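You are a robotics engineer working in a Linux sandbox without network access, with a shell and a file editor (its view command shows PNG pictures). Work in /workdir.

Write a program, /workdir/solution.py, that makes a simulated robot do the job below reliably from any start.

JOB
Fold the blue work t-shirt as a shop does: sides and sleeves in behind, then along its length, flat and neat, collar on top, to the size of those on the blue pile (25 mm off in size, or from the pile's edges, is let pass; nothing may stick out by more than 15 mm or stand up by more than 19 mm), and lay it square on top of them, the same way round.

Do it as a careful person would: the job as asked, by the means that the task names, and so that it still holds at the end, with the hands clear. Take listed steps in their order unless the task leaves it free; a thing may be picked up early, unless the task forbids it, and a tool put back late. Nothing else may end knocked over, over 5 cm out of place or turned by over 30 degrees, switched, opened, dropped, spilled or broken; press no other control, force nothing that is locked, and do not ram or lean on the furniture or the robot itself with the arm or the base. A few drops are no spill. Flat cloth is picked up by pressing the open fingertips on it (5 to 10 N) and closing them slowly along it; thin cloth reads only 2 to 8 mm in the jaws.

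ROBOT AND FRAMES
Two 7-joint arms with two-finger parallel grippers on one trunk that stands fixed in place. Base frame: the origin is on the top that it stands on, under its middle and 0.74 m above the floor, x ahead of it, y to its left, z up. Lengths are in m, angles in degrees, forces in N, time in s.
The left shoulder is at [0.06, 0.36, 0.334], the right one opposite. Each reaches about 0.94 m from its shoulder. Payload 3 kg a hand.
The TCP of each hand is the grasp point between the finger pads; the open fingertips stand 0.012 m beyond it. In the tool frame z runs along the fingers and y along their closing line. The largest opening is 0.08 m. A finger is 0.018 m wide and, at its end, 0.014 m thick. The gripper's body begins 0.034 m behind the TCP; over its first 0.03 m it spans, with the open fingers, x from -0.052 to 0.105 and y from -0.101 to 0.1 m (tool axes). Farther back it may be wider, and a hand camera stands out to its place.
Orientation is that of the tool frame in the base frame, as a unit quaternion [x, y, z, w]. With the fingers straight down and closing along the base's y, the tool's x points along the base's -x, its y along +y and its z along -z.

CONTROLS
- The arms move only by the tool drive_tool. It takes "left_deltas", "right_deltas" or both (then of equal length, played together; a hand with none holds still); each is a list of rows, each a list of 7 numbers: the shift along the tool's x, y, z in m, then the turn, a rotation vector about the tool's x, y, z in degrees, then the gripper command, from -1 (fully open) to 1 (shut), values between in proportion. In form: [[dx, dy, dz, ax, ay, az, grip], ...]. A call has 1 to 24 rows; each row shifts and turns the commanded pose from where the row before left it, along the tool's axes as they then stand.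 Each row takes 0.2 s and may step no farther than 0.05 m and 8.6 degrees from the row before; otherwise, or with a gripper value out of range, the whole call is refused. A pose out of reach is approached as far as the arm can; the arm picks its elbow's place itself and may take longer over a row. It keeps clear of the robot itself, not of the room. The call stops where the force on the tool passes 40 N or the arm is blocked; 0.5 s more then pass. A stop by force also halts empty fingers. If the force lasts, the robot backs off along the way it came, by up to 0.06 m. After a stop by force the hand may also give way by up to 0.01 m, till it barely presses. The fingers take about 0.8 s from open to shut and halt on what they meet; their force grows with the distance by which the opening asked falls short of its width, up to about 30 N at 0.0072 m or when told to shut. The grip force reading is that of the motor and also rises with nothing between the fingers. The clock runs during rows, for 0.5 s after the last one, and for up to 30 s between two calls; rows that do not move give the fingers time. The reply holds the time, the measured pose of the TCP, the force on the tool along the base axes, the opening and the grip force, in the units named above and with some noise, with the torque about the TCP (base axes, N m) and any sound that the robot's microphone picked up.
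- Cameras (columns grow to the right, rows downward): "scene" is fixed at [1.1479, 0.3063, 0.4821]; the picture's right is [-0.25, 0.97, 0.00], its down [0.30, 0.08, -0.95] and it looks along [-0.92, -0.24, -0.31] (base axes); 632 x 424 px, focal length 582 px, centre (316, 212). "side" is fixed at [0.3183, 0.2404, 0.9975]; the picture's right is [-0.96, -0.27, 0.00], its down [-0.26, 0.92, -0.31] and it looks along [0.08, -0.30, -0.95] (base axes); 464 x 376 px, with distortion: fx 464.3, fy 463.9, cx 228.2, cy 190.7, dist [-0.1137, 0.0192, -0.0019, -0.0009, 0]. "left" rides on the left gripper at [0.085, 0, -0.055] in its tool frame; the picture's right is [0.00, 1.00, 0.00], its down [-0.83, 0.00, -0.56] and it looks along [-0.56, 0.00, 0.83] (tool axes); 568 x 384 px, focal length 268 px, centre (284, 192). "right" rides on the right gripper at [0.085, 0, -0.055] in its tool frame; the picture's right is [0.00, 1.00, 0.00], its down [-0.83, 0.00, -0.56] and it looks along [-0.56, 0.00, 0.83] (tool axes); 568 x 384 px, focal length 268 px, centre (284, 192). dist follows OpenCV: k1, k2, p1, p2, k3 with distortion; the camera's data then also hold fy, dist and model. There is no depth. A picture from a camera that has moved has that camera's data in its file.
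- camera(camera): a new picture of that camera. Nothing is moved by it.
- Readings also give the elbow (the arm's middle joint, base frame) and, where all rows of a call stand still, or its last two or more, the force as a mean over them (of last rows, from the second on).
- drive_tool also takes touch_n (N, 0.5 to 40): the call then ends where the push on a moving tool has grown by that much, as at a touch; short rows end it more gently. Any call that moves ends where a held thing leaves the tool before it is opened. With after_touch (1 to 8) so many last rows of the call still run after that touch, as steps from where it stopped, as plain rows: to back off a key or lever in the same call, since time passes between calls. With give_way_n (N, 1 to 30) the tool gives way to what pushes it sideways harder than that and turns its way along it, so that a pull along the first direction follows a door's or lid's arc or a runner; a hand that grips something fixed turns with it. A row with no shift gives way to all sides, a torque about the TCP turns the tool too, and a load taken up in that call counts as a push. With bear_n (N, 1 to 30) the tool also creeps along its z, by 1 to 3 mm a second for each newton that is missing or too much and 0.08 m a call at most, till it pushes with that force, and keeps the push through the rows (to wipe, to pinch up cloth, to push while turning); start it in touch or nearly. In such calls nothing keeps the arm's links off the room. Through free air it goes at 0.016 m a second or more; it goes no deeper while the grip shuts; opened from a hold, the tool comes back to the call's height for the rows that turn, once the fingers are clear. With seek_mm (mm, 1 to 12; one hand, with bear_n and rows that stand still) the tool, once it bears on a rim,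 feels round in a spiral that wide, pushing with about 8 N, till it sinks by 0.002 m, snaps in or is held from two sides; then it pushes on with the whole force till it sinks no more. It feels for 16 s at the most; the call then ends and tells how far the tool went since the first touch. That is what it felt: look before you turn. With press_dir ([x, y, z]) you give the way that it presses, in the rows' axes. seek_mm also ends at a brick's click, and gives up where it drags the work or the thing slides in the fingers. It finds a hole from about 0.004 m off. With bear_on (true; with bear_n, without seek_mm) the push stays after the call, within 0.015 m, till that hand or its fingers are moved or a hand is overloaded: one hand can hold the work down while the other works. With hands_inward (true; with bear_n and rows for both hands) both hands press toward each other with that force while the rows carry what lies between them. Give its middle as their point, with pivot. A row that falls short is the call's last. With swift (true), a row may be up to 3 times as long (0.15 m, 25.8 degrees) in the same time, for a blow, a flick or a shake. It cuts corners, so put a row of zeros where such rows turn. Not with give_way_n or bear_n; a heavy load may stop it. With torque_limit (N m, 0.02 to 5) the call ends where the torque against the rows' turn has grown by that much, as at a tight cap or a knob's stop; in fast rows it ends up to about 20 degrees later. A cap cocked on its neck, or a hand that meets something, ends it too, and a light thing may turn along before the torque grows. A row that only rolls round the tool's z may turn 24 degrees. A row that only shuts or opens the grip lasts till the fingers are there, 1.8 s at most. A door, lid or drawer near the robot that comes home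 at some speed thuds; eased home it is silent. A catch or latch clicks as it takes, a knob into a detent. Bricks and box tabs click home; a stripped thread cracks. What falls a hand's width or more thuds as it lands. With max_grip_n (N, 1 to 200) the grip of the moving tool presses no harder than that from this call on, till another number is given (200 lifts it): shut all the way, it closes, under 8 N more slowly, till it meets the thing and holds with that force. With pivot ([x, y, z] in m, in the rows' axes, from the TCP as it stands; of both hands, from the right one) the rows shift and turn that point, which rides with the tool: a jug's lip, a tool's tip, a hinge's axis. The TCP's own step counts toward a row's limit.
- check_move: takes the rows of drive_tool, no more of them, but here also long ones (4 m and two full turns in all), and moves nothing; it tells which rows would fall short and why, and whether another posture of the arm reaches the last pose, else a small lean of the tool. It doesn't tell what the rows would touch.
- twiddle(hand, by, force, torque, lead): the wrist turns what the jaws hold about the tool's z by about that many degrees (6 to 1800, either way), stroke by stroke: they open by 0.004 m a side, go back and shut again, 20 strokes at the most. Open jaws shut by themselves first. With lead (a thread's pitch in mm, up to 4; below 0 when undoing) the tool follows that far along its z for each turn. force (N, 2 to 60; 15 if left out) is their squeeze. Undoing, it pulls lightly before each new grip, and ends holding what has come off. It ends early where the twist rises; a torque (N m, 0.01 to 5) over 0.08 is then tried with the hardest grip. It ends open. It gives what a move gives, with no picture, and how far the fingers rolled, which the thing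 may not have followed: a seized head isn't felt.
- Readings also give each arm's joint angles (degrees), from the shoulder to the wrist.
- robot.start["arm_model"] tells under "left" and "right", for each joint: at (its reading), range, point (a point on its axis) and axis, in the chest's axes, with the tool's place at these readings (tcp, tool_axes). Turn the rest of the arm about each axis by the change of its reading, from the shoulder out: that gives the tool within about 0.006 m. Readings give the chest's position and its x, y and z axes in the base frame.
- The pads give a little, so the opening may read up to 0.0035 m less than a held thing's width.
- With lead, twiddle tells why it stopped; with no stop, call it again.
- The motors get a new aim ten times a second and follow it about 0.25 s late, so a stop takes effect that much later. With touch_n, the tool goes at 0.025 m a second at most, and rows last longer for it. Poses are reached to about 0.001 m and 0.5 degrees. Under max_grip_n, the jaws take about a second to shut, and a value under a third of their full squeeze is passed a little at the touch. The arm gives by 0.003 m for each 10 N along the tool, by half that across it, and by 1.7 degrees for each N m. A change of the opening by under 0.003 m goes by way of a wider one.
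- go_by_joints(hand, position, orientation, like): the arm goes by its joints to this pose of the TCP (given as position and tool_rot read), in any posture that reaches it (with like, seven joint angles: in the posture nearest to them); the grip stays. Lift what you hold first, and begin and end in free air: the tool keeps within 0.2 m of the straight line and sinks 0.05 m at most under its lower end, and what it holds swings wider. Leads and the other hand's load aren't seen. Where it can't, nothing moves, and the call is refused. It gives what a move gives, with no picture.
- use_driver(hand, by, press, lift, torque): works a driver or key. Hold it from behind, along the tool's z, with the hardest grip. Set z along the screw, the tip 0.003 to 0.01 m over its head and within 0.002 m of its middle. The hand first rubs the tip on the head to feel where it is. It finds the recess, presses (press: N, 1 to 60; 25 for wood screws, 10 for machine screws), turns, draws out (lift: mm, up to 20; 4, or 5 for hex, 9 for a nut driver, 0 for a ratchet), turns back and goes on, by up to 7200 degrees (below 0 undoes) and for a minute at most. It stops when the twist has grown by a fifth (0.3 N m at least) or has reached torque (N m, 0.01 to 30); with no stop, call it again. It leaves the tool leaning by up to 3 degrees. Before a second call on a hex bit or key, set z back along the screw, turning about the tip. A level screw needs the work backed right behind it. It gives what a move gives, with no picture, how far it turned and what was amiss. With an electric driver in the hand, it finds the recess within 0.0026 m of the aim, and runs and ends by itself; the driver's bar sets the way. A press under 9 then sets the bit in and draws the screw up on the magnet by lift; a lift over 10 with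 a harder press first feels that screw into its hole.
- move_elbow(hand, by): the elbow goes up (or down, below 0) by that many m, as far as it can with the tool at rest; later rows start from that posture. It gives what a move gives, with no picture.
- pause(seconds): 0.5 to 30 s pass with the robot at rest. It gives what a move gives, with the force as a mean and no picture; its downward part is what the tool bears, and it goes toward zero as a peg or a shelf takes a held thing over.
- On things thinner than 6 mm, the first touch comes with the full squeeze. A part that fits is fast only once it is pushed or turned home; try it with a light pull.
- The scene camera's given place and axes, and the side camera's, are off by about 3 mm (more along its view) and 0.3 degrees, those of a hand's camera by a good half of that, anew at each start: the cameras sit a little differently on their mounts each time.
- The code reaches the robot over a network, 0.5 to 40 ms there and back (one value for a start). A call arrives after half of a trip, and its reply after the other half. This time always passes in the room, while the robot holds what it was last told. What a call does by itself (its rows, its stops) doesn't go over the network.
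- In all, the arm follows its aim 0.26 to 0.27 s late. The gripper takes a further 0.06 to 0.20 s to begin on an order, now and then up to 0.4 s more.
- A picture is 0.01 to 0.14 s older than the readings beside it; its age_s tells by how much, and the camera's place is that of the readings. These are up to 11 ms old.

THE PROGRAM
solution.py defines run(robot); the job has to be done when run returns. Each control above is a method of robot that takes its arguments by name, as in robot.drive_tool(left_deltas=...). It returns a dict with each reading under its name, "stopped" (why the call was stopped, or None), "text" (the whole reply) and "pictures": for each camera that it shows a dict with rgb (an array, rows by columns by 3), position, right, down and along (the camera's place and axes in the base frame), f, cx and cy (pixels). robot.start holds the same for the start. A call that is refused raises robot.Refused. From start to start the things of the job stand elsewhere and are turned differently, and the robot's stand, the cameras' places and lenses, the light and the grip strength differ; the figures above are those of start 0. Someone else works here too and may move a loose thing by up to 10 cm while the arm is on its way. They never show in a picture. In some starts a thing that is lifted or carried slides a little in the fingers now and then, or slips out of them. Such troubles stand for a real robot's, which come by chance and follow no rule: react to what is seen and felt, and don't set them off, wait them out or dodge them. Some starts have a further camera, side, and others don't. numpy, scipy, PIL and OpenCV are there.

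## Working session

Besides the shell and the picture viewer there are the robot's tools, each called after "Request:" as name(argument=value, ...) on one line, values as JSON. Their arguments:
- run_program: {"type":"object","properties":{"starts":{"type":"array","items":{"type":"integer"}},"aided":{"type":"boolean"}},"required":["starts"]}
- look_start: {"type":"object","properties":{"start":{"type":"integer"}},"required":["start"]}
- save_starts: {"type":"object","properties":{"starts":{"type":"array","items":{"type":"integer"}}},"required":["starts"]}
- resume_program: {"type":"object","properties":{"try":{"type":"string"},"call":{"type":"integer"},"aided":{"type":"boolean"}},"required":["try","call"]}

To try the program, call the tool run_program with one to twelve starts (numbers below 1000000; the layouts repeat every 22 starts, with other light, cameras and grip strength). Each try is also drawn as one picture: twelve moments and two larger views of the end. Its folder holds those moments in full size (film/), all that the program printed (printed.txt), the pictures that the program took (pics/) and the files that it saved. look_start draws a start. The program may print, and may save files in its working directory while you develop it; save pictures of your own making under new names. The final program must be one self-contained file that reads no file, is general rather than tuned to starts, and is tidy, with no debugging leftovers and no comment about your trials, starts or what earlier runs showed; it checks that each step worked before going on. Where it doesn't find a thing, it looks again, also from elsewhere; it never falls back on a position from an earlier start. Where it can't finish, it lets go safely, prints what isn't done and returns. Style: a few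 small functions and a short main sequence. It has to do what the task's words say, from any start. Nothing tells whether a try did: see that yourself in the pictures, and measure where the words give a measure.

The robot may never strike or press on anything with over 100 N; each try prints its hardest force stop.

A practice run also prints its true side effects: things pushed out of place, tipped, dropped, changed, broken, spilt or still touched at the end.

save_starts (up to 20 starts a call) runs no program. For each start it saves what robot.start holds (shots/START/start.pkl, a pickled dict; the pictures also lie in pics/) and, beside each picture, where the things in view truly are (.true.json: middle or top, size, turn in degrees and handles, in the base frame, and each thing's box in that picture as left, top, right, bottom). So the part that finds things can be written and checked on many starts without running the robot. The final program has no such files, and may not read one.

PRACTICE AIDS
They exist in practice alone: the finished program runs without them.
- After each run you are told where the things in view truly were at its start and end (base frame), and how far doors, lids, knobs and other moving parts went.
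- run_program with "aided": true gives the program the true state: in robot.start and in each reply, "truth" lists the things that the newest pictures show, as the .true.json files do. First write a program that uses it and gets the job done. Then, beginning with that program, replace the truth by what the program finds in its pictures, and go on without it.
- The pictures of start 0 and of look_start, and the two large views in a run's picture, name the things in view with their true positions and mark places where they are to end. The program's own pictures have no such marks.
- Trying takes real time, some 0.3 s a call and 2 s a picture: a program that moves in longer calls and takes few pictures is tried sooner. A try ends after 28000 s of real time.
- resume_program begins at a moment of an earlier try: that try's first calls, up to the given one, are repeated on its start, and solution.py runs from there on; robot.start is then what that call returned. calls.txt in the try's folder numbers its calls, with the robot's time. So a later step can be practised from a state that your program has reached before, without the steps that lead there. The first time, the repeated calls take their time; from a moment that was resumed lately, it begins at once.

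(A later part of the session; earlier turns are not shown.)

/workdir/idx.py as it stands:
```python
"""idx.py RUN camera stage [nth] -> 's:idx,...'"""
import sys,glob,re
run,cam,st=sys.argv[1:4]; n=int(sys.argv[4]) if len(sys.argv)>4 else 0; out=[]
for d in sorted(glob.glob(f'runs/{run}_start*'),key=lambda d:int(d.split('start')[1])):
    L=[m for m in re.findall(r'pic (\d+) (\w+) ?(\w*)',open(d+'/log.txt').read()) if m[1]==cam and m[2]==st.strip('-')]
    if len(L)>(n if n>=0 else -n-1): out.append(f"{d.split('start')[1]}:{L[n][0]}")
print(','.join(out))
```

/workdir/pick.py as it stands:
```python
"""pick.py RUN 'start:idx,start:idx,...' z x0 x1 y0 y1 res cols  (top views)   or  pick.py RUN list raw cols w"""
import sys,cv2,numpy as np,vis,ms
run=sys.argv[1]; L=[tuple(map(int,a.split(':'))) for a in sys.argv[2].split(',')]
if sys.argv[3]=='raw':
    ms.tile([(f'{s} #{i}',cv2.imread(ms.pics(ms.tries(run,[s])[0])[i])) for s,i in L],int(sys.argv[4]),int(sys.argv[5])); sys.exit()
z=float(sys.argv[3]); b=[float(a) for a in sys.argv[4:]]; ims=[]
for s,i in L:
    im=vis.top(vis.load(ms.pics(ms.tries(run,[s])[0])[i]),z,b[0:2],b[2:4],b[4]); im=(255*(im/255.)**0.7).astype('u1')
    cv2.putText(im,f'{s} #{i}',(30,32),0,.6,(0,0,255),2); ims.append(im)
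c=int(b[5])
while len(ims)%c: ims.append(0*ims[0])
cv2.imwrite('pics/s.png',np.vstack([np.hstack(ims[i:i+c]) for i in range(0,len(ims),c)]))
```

View /workdir/pics/s.png

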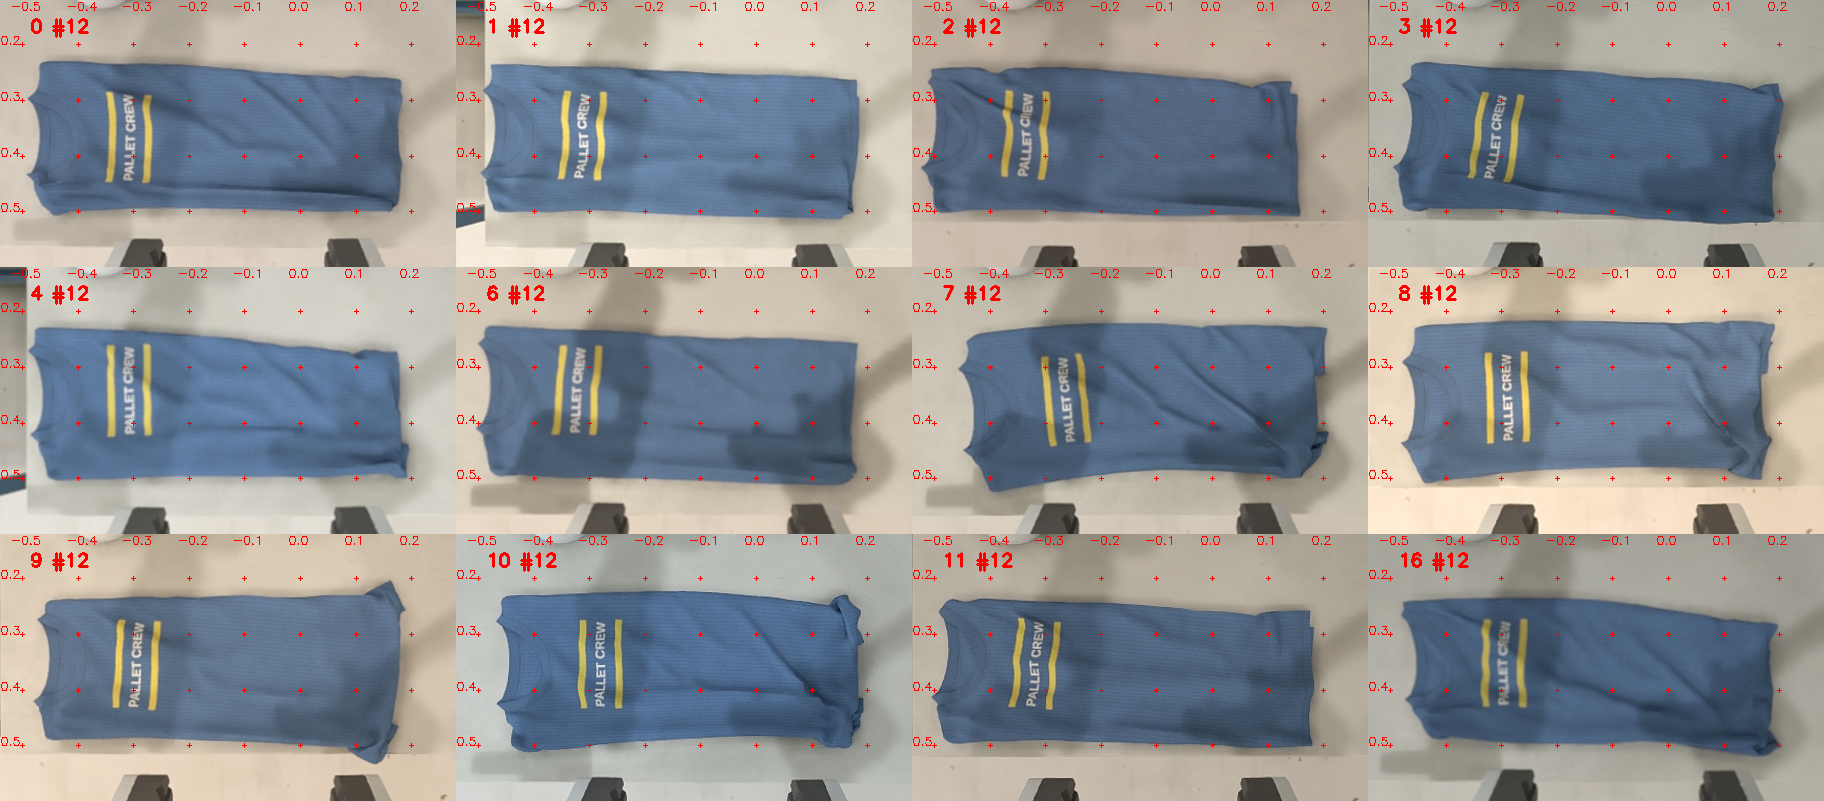

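```bash
cd /workdir; python pick.py 027 $(python idx.py 027 left see_packet) 0.015 0.18 0.58 -0.45 0.03 0.00107 4; cp pics/s.png pics/a.png; python pick.py 027 $(python idx.py 027 right lay_on_pile) 0.06 0.18 0.58 -0.02 0.46 0.00107 4; cp pics/s.png pics/b.png
```

```text
(no output)
```

View /workdir/pics/a.png

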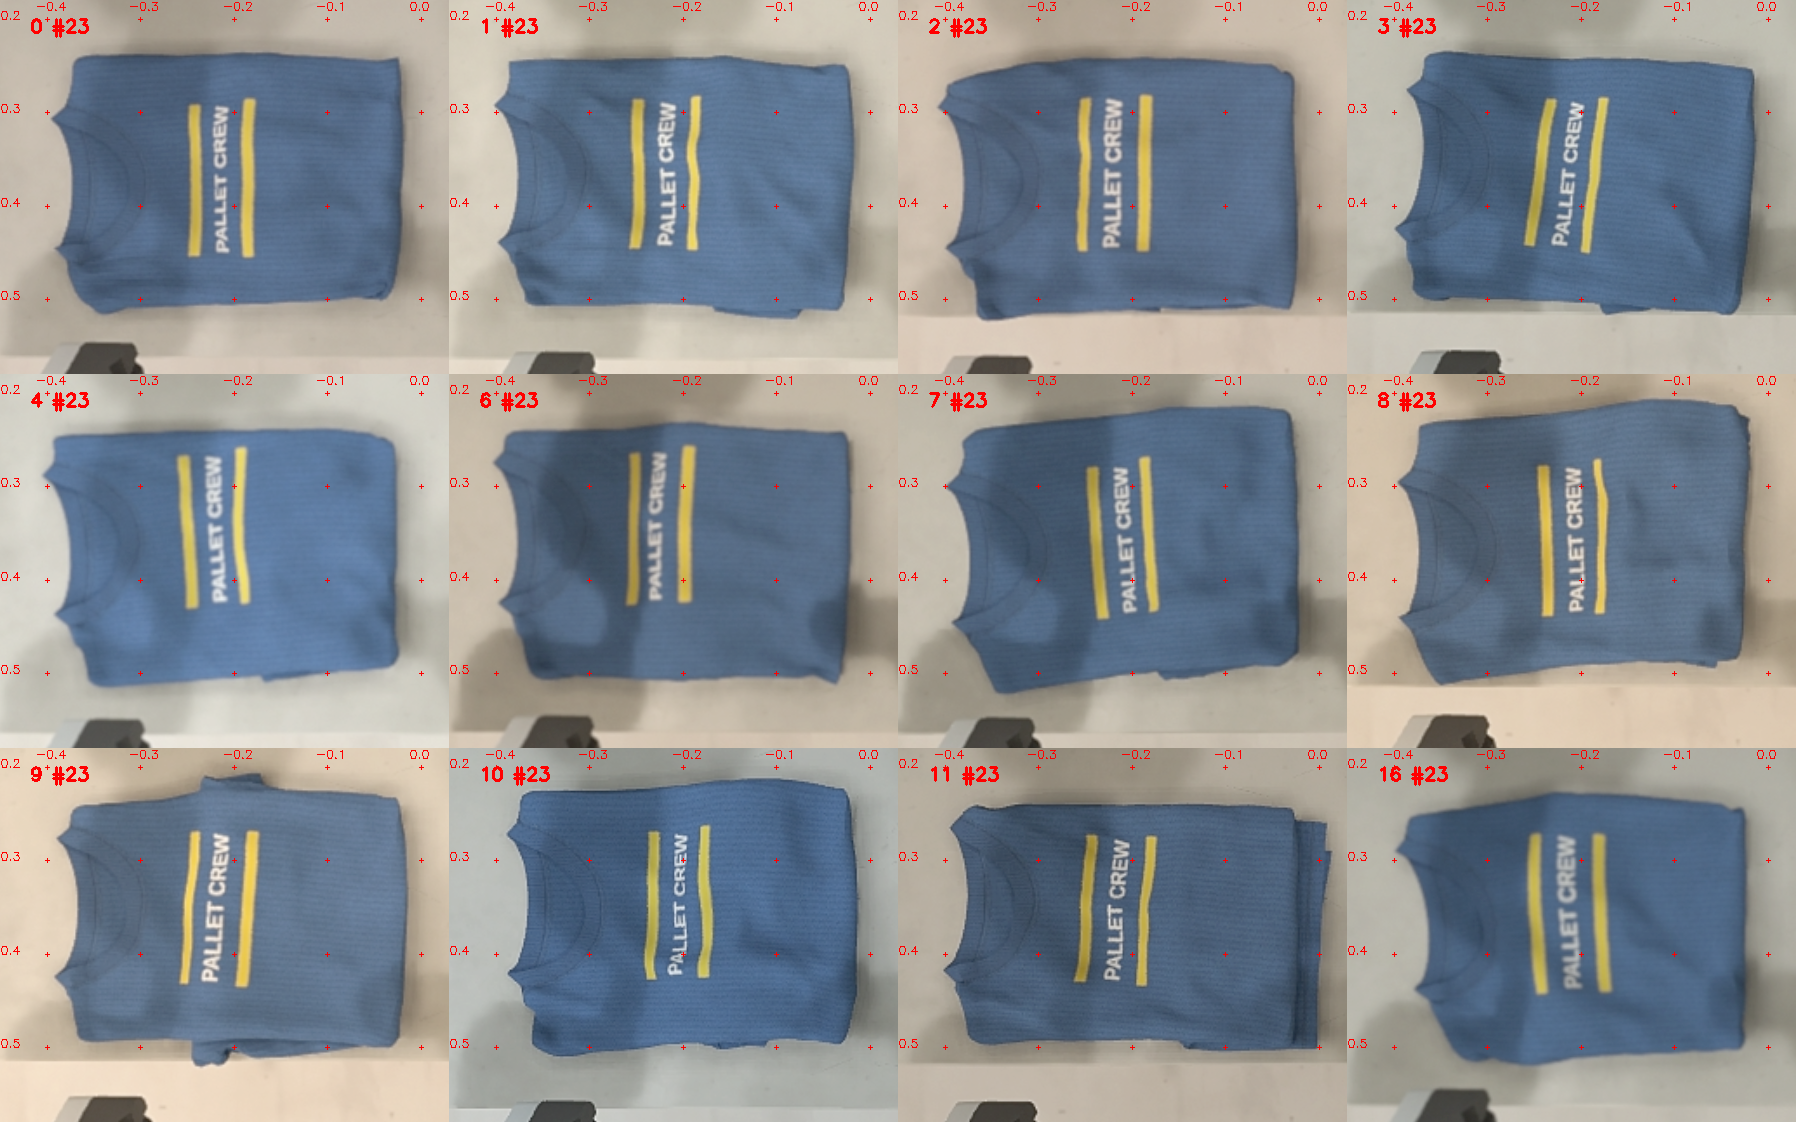

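View /workdir/pics/b.png

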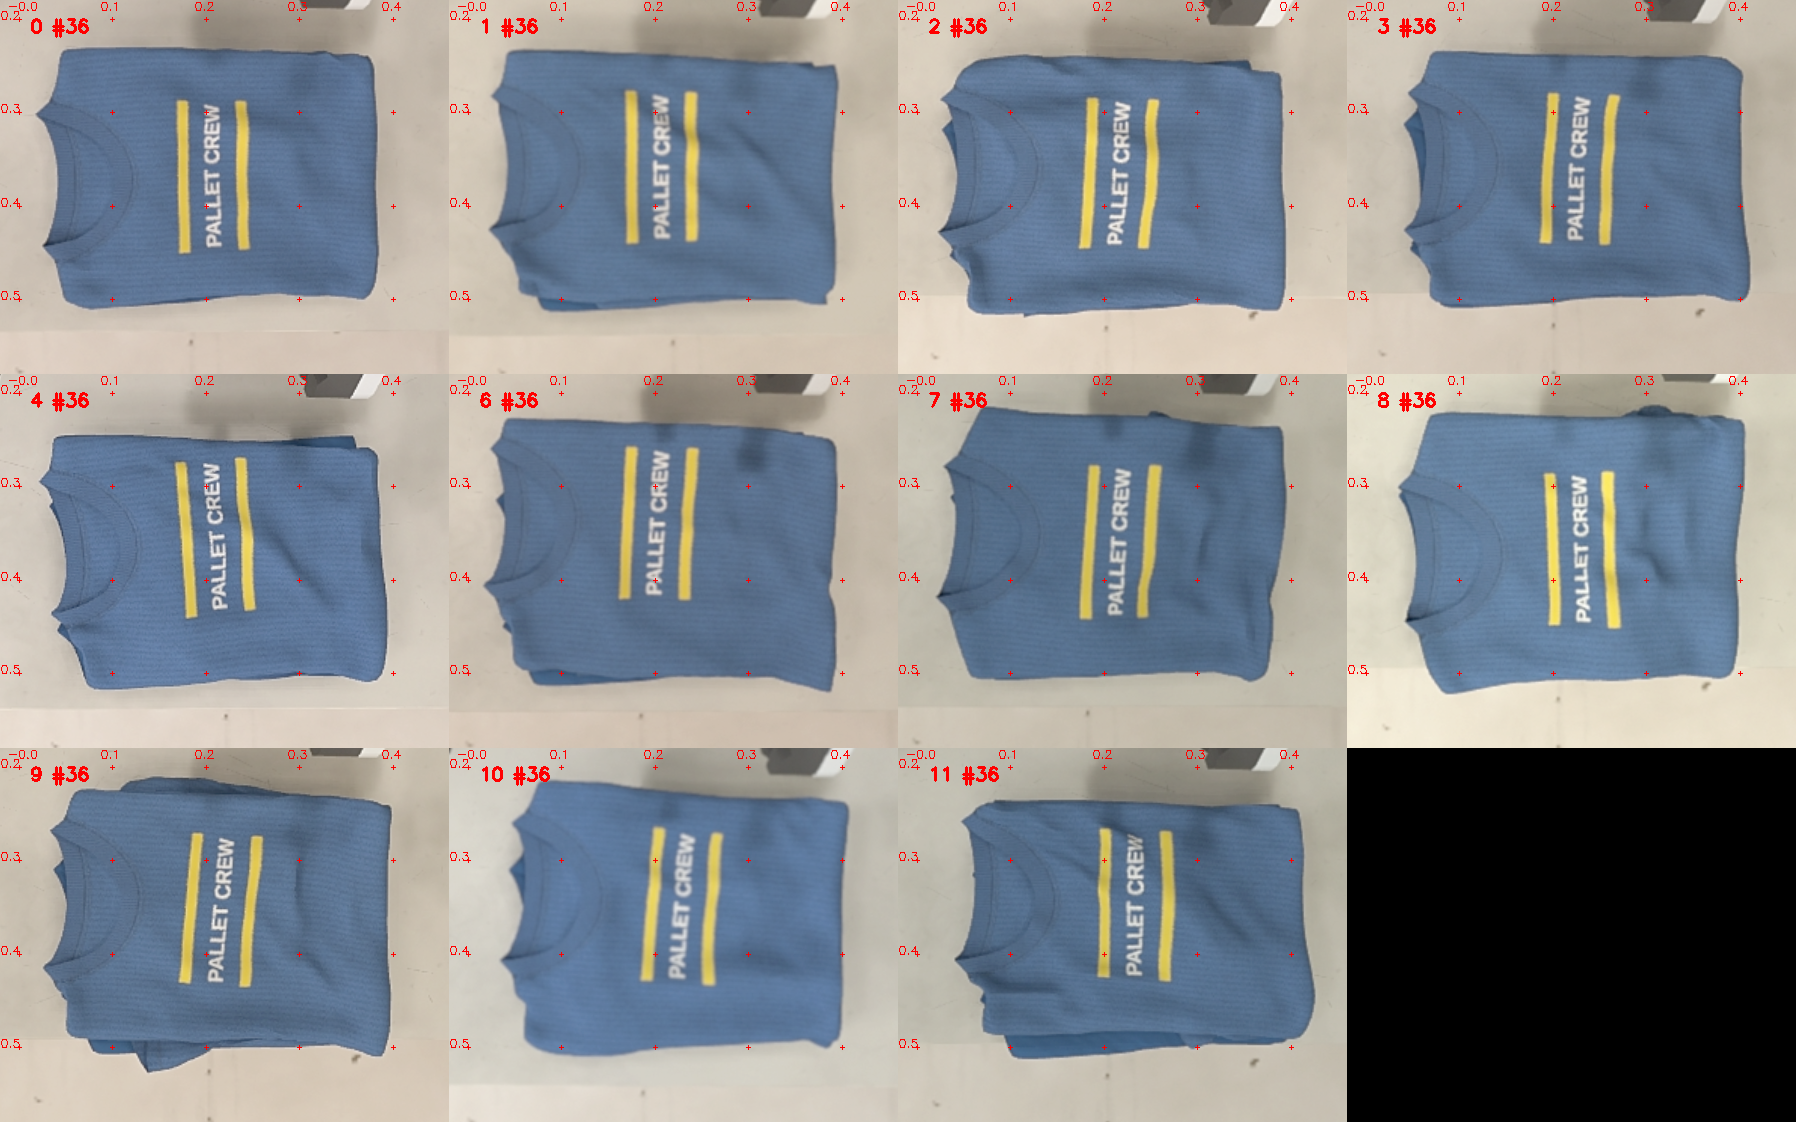

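```bash
cd /workdir; for s in 0 1 2 3 4 6 7 8 9 10 11; do echo "== $s $(head -1 runs/027_start$s/log.txt)"; grep -E "pic .*(fold_length:|see_packet|right lay_on_pile|left  )" runs/027_start$s/log.txt | grep -v scene | sed -e 's/\[\[.*\]\]//' | awk '{printf "%s ",$0} END{print ""}' | sed -e 's/pic //g; s/  */ /g; s/fold_length:[0-9]*/S/g; s/see_packet:[0-9]*/P/g; s/lay_on_pile:[0-9]*/L/g; s/left//g; s/right//g' | cut -c1-420; done; Z0=0.039 python hm.py 027 $(python idx.py 027 left -) 0.0 0.54 0.4 0.92 0.0012 4
```

```text
== 0 {'hem_yaw': -80, 'hem_in': 0.03, 'h_hem': 0.235, 'H': 0.2}
 12  S (0.029, ) 14  S (0.029, ) 23  P (0.042, ) 24  P (0.042, ) 28  P (0.042, ) 36  L (0.076, ) ([0.379, 0.207, 0.029], -177.0) ([0.385, 0.199, 0.009], -179.0) 38  L (0.076, ) ([0.379, 0.207, 0.029], -177.0) ([0.385, 0.199, 0.009], -179.0) 42  (0.074, ) ([0.288, 0.596, 0.029], 102.0) ([0.283, 0.59, 0.009], 101.0) 43  (0.074, ) ([0.288, 0.596, 0.029], 102.0) ([0.283, 0.59, 0.009], 101.0) 
== 1 {'hem_yaw': -80, 'hem_in': 0.03, 'h_hem': 0.235, 'H': 0.16, 'e_z': 0.13}
 12  S (0.029, ) 14  S (0.029, ) 23  P (0.049, ) 24  P (0.049, ) 28  P (0.049, ) 36  L (0.077, ) ([0.38, 0.216, 0.029], -178.0) ([0.386, 0.204, 0.009], -180.0) 38  L (0.077, ) ([0.38, 0.216, 0.029], -178.0) ([0.386, 0.204, 0.009], -180.0) 42  (0.075, ) ([0.26, 0.692, 0.029], 108.0) ([0.254, 0.692, 0.009], 108.0) 43  (0.075, ) ([0.26, 0.692, 0.029], 108.0) ([0.254, 0.692, 0.009], 108.0) 
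== 2 {'hem_yaw': -80, 'hem_in': 0.022, 'h_hem': 0.245, 'hem_gap': 0.05, 'H': 0.24, 'e_z': 0.19}
 12  S (0.029, ) 14  S (0.029, ) 23  P (0.044, ) 24  P (0.044, ) 28  P (0.044, ) 36  L (0.077, ) ([0.378, 0.202, 0.029], -177.0) ([0.383, 0.194, 0.009], -179.0) 38  L (0.077, ) ([0.378, 0.202, 0.029], -177.0) ([0.383, 0.194, 0.009], -179.0) 42  (0.074, ) ([0.189, 0.607, 0.029], 97.0) ([0.184, 0.599, 0.009], 95.0) 43  (0.074, ) ([0.189, 0.607, 0.029], 97.0) ([0.184, 0.599, 0.009], 95.0) 
== 3 {'hem_yaw': -80, 'hem_in': 0.022, 'h_hem': 0.245, 'hem_gap': 0.05, 'H': 0.2, 'm_k': 0.8, 'e_rel': 'comb'}
 12  S (0.032, ) 14  S (0.032, ) 23  P (0.046, ) 24  P (0.046, ) 28  P (0.046, ) 36  L (0.081, ) ([0.378, 0.216, 0.029], -178.0) ([0.384, 0.206, 0.009], -180.0) 38  L (0.081, ) ([0.378, 0.216, 0.029], -178.0) ([0.384, 0.206, 0.009], -180.0) 42  (0.08, ) ([0.212, 0.637, 0.029], 106.0) ([0.208, 0.636, 0.009], 105.0) 43  (0.08, ) ([0.212, 0.637, 0.029], 106.0) ([0.208, 0.636, 0.009], 105.0) 
== 4 {'hem_yaw': -80, 'hem_in': 0.03, 'h_hem': 0.235, 'H': 0.18, 'hem_off': 0.11, 'T': 2}
 12  S (0.039, ) 14  S (0.039, ) 23  P (0.048, ) 24  P (0.048, ) 28  P (0.048, ) 36  L (0.082, ) ([0.383, 0.207, 0.029], -177.0) ([0.389, 0.198, 0.009], -180.0) 38  L (0.082, ) ([0.383, 0.207, 0.029], -177.0) ([0.389, 0.198, 0.009], -180.0) 43  (0.082, ) ([0.31, 0.705, 0.029], 80.0) ([0.304, 0.709, 0.009], 79.0) 44  (0.082, ) ([0.31, 0.705, 0.029], 80.0) ([0.304, 0.709, 0.009], 79.0) 
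== 6 {'hem_yaw': -80, 'hem_in': 0.03, 'h_hem': 0.235, 'H': 0.22, 'hem_gap': 0.08, 'h_collar': 0.262, 'e_z': 0.13}
 12  S (0.028, ) 14  S (0.028, ) 23  P (0.047, ) 24  P (0.047, ) 28  P (0.047, ) 36  L (0.081, ) ([0.378, 0.205, 0.029], -178.0) ([0.384, 0.197, 0.009], -179.0) 38  L (0.081, ) ([0.378, 0.205, 0.029], -178.0) ([0.384, 0.197, 0.009], -179.0) 42  (0.078, ) ([0.291, 0.604, 0.029], 102.0) ([0.286, 0.599, 0.009], 101.0) 43  (0.078, ) ([0.291, 0.604, 0.029], 102.0) ([0.286, 0.599, 0.009], 101.0) 
== 7 {'lean_end': 35, 'H': 0.2, 'e_z': 0.19}
 12  S (0.042, ) 14  S (0.042, ) 23  P (0.053, ) 24  P (0.053, ) 28  P (0.053, ) 36  L (0.082, ) ([0.376, 0.21, 0.029], -177.0) ([0.381, 0.202, 0.009], -179.0) 38  L (0.082, ) ([0.376, 0.21, 0.029], -177.0) ([0.381, 0.202, 0.009], -179.0) 42  (0.082, ) ([0.249, 0.617, 0.029], 112.0) ([0.246, 0.622, 0.009], 110.0) 43  (0.082, ) ([0.249, 0.617, 0.029], 112.0) ([0.246, 0.622, 0.009], 110.0) 
== 8 {'lean_end': 35, 'H': 0.16, 'hem_off': 0.08, 'h_hem': 0.23}
 12  S (0.048, ) 14  S (0.048, ) 23  P (0.048, ) 24  P (0.048, ) 28  P (0.048, ) 36  L (0.089, ) ([0.373, 0.21, 0.029], -177.0) ([0.379, 0.202, 0.009], -179.0) 38  L (0.089, ) ([0.373, 0.21, 0.029], -177.0) ([0.379, 0.202, 0.009], -179.0) 42  (0.09, ) ([0.262, 0.68, 0.029], 92.0) ([0.256, 0.677, 0.009], 91.0) 43  (0.09, ) ([0.262, 0.68, 0.029], 92.0) ([0.256, 0.677, 0.009], 91.0) 
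== 9 {'H': 0.24, 'e_z': 0.13, 'h_collar': 0.262}
 12  S (0.043, ) 14  S (0.043, ) 23  P (0.053, ) 24  P (0.053, ) 28  P (0.053, ) 36  L (0.081, ) ([0.377, 0.213, 0.029], -177.0) ([0.382, 0.205, 0.009], -179.0) 38  L (0.081, ) ([0.377, 0.213, 0.029], -177.0) ([0.382, 0.205, 0.009], -179.0) 42  (0.079, ) ([0.215, 0.638, 0.029], 99.0) ([0.21, 0.63, 0.009], 98.0) 43  (0.079, ) ([0.215, 0.638, 0.029], 99.0) ([0.21, 0.63, 0.009], 98.0) 
== 10 {'H': 0.2, 'hem_off': 0.08, 'h_hem': 0.225, 'e_rel': 'comb'}
 12  S (0.039, ) 14  S (0.039, ) 23  P (0.048, ) 24  P (0.048, ) 28  P (0.048, ) 36  L (0.075, ) ([0.369, 0.216, 0.029], -177.0) ([0.376, 0.209, 0.009], -179.0) 38  L (0.075, ) ([0.369, 0.216, 0.029], -177.0) ([0.376, 0.209, 0.009], -179.0) 43  (0.074, ) ([0.255, 0.626, 0.029], 89.0) ([0.247, 0.626, 0.009], 88.0) 44  (0.074, ) ([0.255, 0.626, 0.029], 89.0) ([0.247, 0.626, 0.009], 88.0) 
== 11 {'hem_yaw': -80, 'hem_in': 0.03, 'h_hem': 0.235, 'H': 0.13, 'h_collar': 0.262}
 12  S (0.026, ) 14  S (0.026, ) 23  P (0.043, ) 24  P (0.043, ) 28  P (0.043, ) 36  L (0.091, ) ([0.377, 0.236, 0.029], -177.0) ([0.383, 0.228, 0.009], -179.0) 38  L (0.091, ) ([0.377, 0.236, 0.029], -177.0) ([0.383, 0.228, 0.009], -179.0) 42  (0.091, ) ([0.192, 0.624, 0.029], 97.0) ([0.186, 0.614, 0.009], 96.0) 43  (0.091, ) ([0.192, 0.624, 0.029], 97.0) ([0.186, 0.614, 0.009], 96.0) 
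```

View /workdir/pics/s.png

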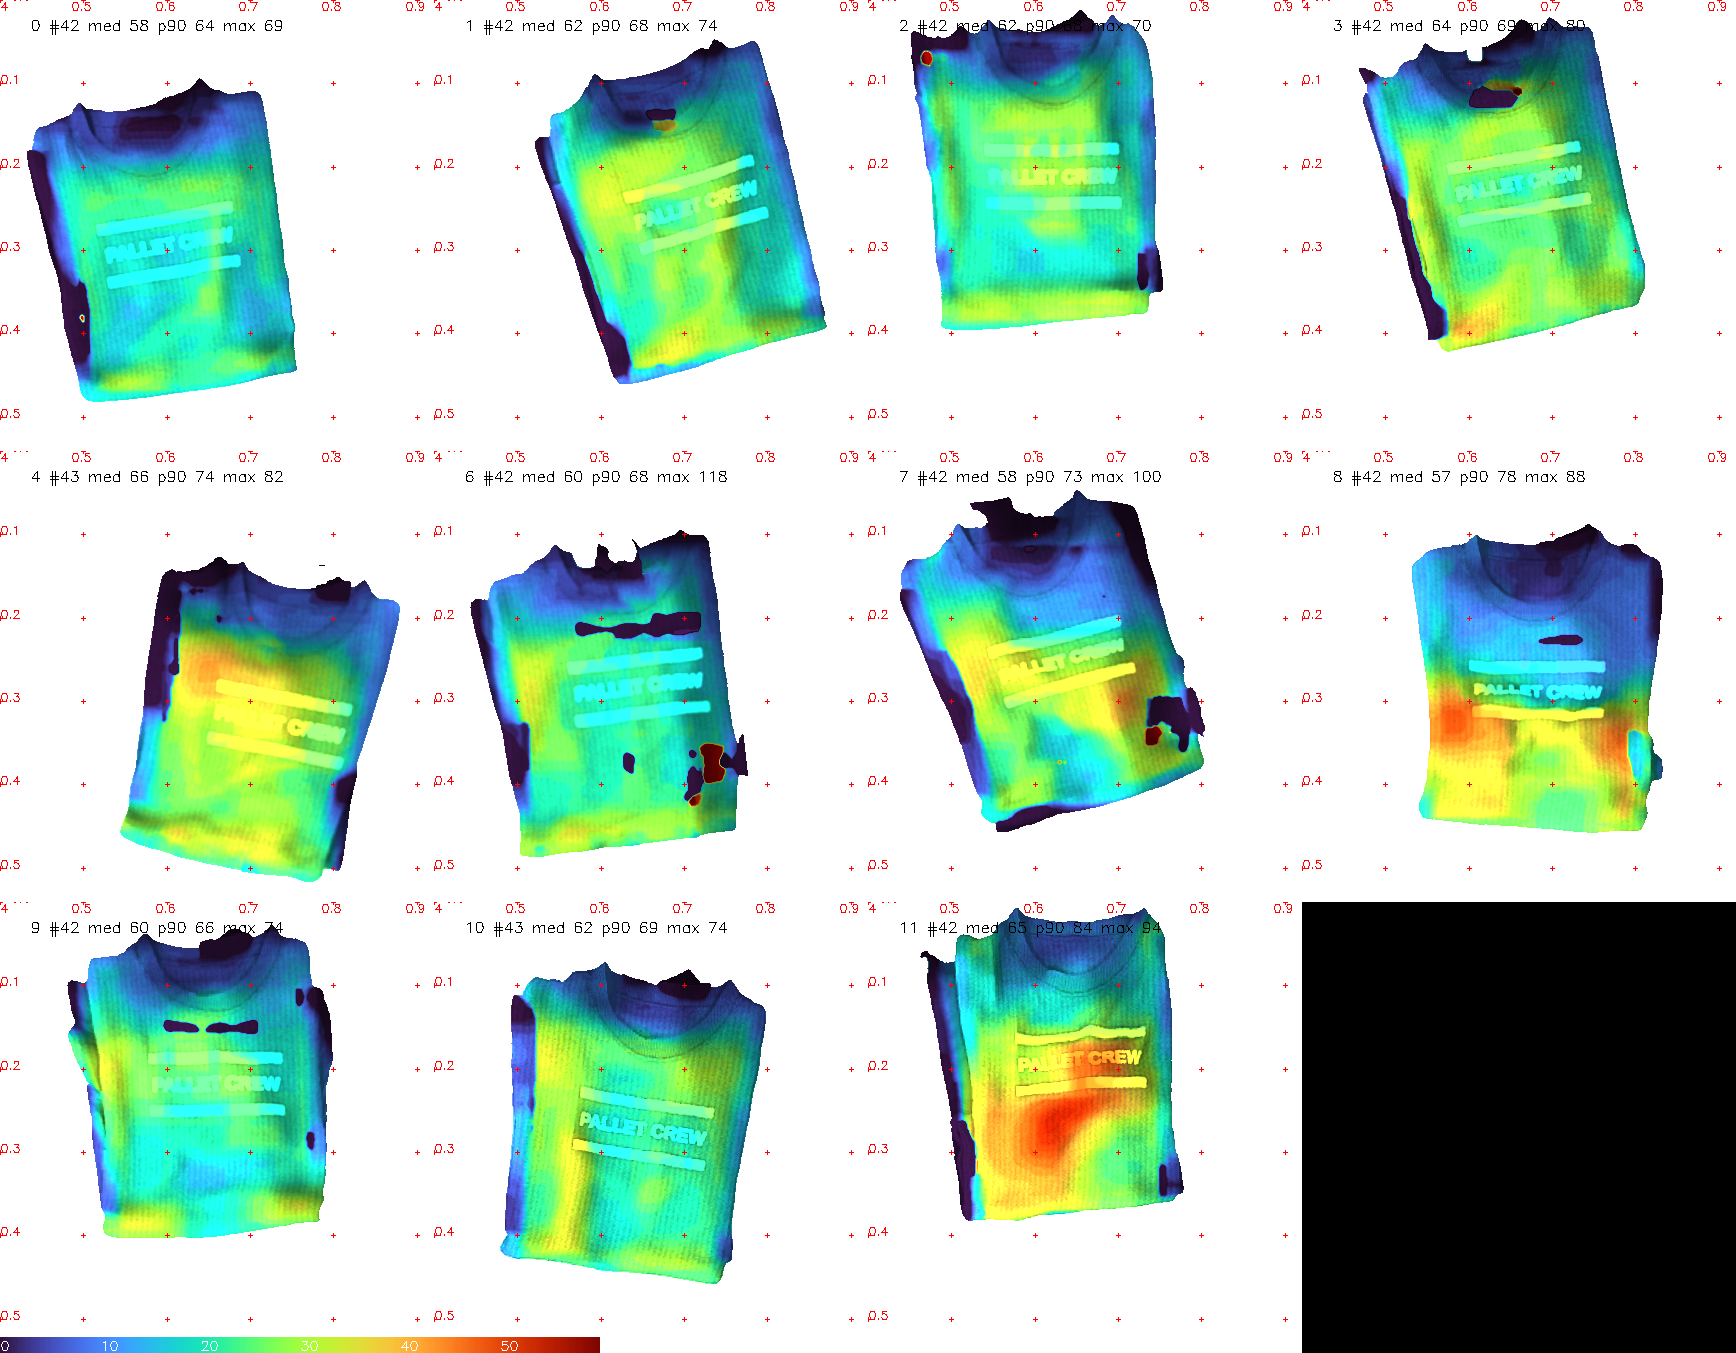

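```bash
cd /workdir; python hm.py 027 0:12,1:12,2:12,3:12,4:12,6:12,11:12,16:12,8:12 0.2 0.55 -0.52 0.24 0.00125 3; cp pics/s.png pics/a.png; grep -h "fold_sides:4[0-9]* " runs/027_start{0,2,6}/log.txt | grep -v pic | sed -e 's/ q\[[^]]*\]//g'; grep -h "take_hem:427" runs/027_start*/log.txt | sed -e 's/ q\[[^]]*\]//g' | grep -v "w[568]0\|w[457]9"; python pick.py 027 0:6,0:8,0:9,0:10,0:11,2:6,2:8,2:9,2:10,2:11,6:6,6:8,6:9,6:10,6:11 raw 5 380
```

```text
[39 771s 89.3] fold_sides:448  l[0.51,0.121,0.537] F w6.7 r[0.476,-0.44,0.54] F w5.2
[41 790s 91.2] fold_sides:449  l[0.511,0.139,0.539] F[0,-4,-1] w6.7 r[0.474,-0.459,0.539] F[0,4,0] w4.2
[43 826s 94.1] fold_sides:451  l[0.242,0.139,0.235] F[-1,-5,-1] w6.3 r[0.204,-0.463,0.272] F[0,5,0] w4.2
[45 878s 97.1] fold_sides:452  l[0.47,0.138,0.022] F[-2,-4,4] w6.2 r[0.469,-0.459,0.022] F[-1,3,2] w4.2
[47 905s 98.6] fold_sides:454  l[0.489,0.14,0.02] F[0,-1,3] w40.5 r[0.469,-0.48,0.022] F w40.2
[49 923s 102.2] fold_sides:455  l[0.448,-0.091,0.421] F w60.2 r[0.552,-0.48,0.199] F w60.0
[39 751s 91.7] fold_sides:448  l[0.509,0.12,0.536] F w3.9 r[0.474,-0.438,0.54] F w2.4
[41 779s 94.4] fold_sides:449  l[0.509,0.155,0.539] F[0,-3,-1] w4.0 r[0.474,-0.478,0.54] F[0,3,-1] w2.4
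[43 808s 97.3] fold_sides:451  l[0.24,0.157,0.245] F[-1,-4,-1] w3.8 r[0.206,-0.479,0.268] F[0,4,-2] w2.4
[45 858s 100.2] fold_sides:452  l[0.479,0.156,0.023] F[0,-3,0] w3.8 r[0.468,-0.477,0.024] F w2.4
[47 881s 101.8] fold_sides:454  l[0.499,0.158,0.022] F w39.8 r[0.468,-0.496,0.023] F w40.5
[49 896s 105.3] fold_sides:455  l[0.45,-0.091,0.42] F w59.8 r[0.55,-0.481,0.199] F w60.3
[39 697s 88.4] fold_sides:448  l[0.51,0.118,0.537] F w5.3 r[0.474,-0.44,0.541] F w2.5
[41 719s 90.9] fold_sides:449  l[0.51,0.153,0.539] F w5.3 r[0.474,-0.474,0.54] F w2.4
[43 758s 93.9] fold_sides:451  l[0.24,0.154,0.235] F[0,-3,-1] w5.1 r[0.204,-0.474,0.262] F[1,3,1] w2.4
[45 806s 96.9] fold_sides:452  l[0.47,0.152,0.022] F[0,-3,1] w4.9 r[0.463,-0.472,0.024] F w2.4
[47 830s 98.5] fold_sides:454  l[0.49,0.153,0.021] F w40.1 r[0.463,-0.493,0.023] F w40.6
[49 847s 102.1] fold_sides:455  l[0.448,-0.091,0.418] F w59.7 r[0.55,-0.479,0.201] F w60.6
[38 727s 86.0] take_hem:427  l[0.42,0.05,0.017] F[0,1,7] w6.9
[38 695s 81.2] take_hem:427  l[0.428,0.041,0.016] F[1,0,6] w6.1
[38 656s 87.5] take_hem:427  l[0.428,0.043,0.016] F[0,-1,6] w4.3
[38 733s 88.7] take_hem:427  l[0.435,0.073,0.015] F[1,1,7] w4.6
[38 748s 92.7] take_hem:427  l[0.456,0.03,0.018] F[-1,-1,6] w6.5
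[38 709s 88.3] take_hem:427  l[0.434,0.079,0.015] F[-2,-1,6] w4.0
[39 721s 84.5] take_hem:427  l[0.433,0.079,0.016] F[0,0,5] w3.4
[43 836s 95.2] take_hem:427  l[0.434,0.068,0.016] F[0,-1,6] w6.7
[38 639s 84.9] take_hem:427  l[0.453,0.048,0.017] F[0,-1,6] w5.0
[38 655s 85.1] take_hem:427  l[0.457,0.072,0.016] F[0,0,6] w6.1
[38 703s 88.2] take_hem:427  l[0.436,0.033,0.016] F[0,0,7] w6.1
[38 718s 82.8] take_hem:427  l[0.429,0.043,0.015] F[1,0,5] w4.8
[39 752s 87.1] take_hem:427  l[0.42,0.068,0.015] F[0,0,7] w4.5
```

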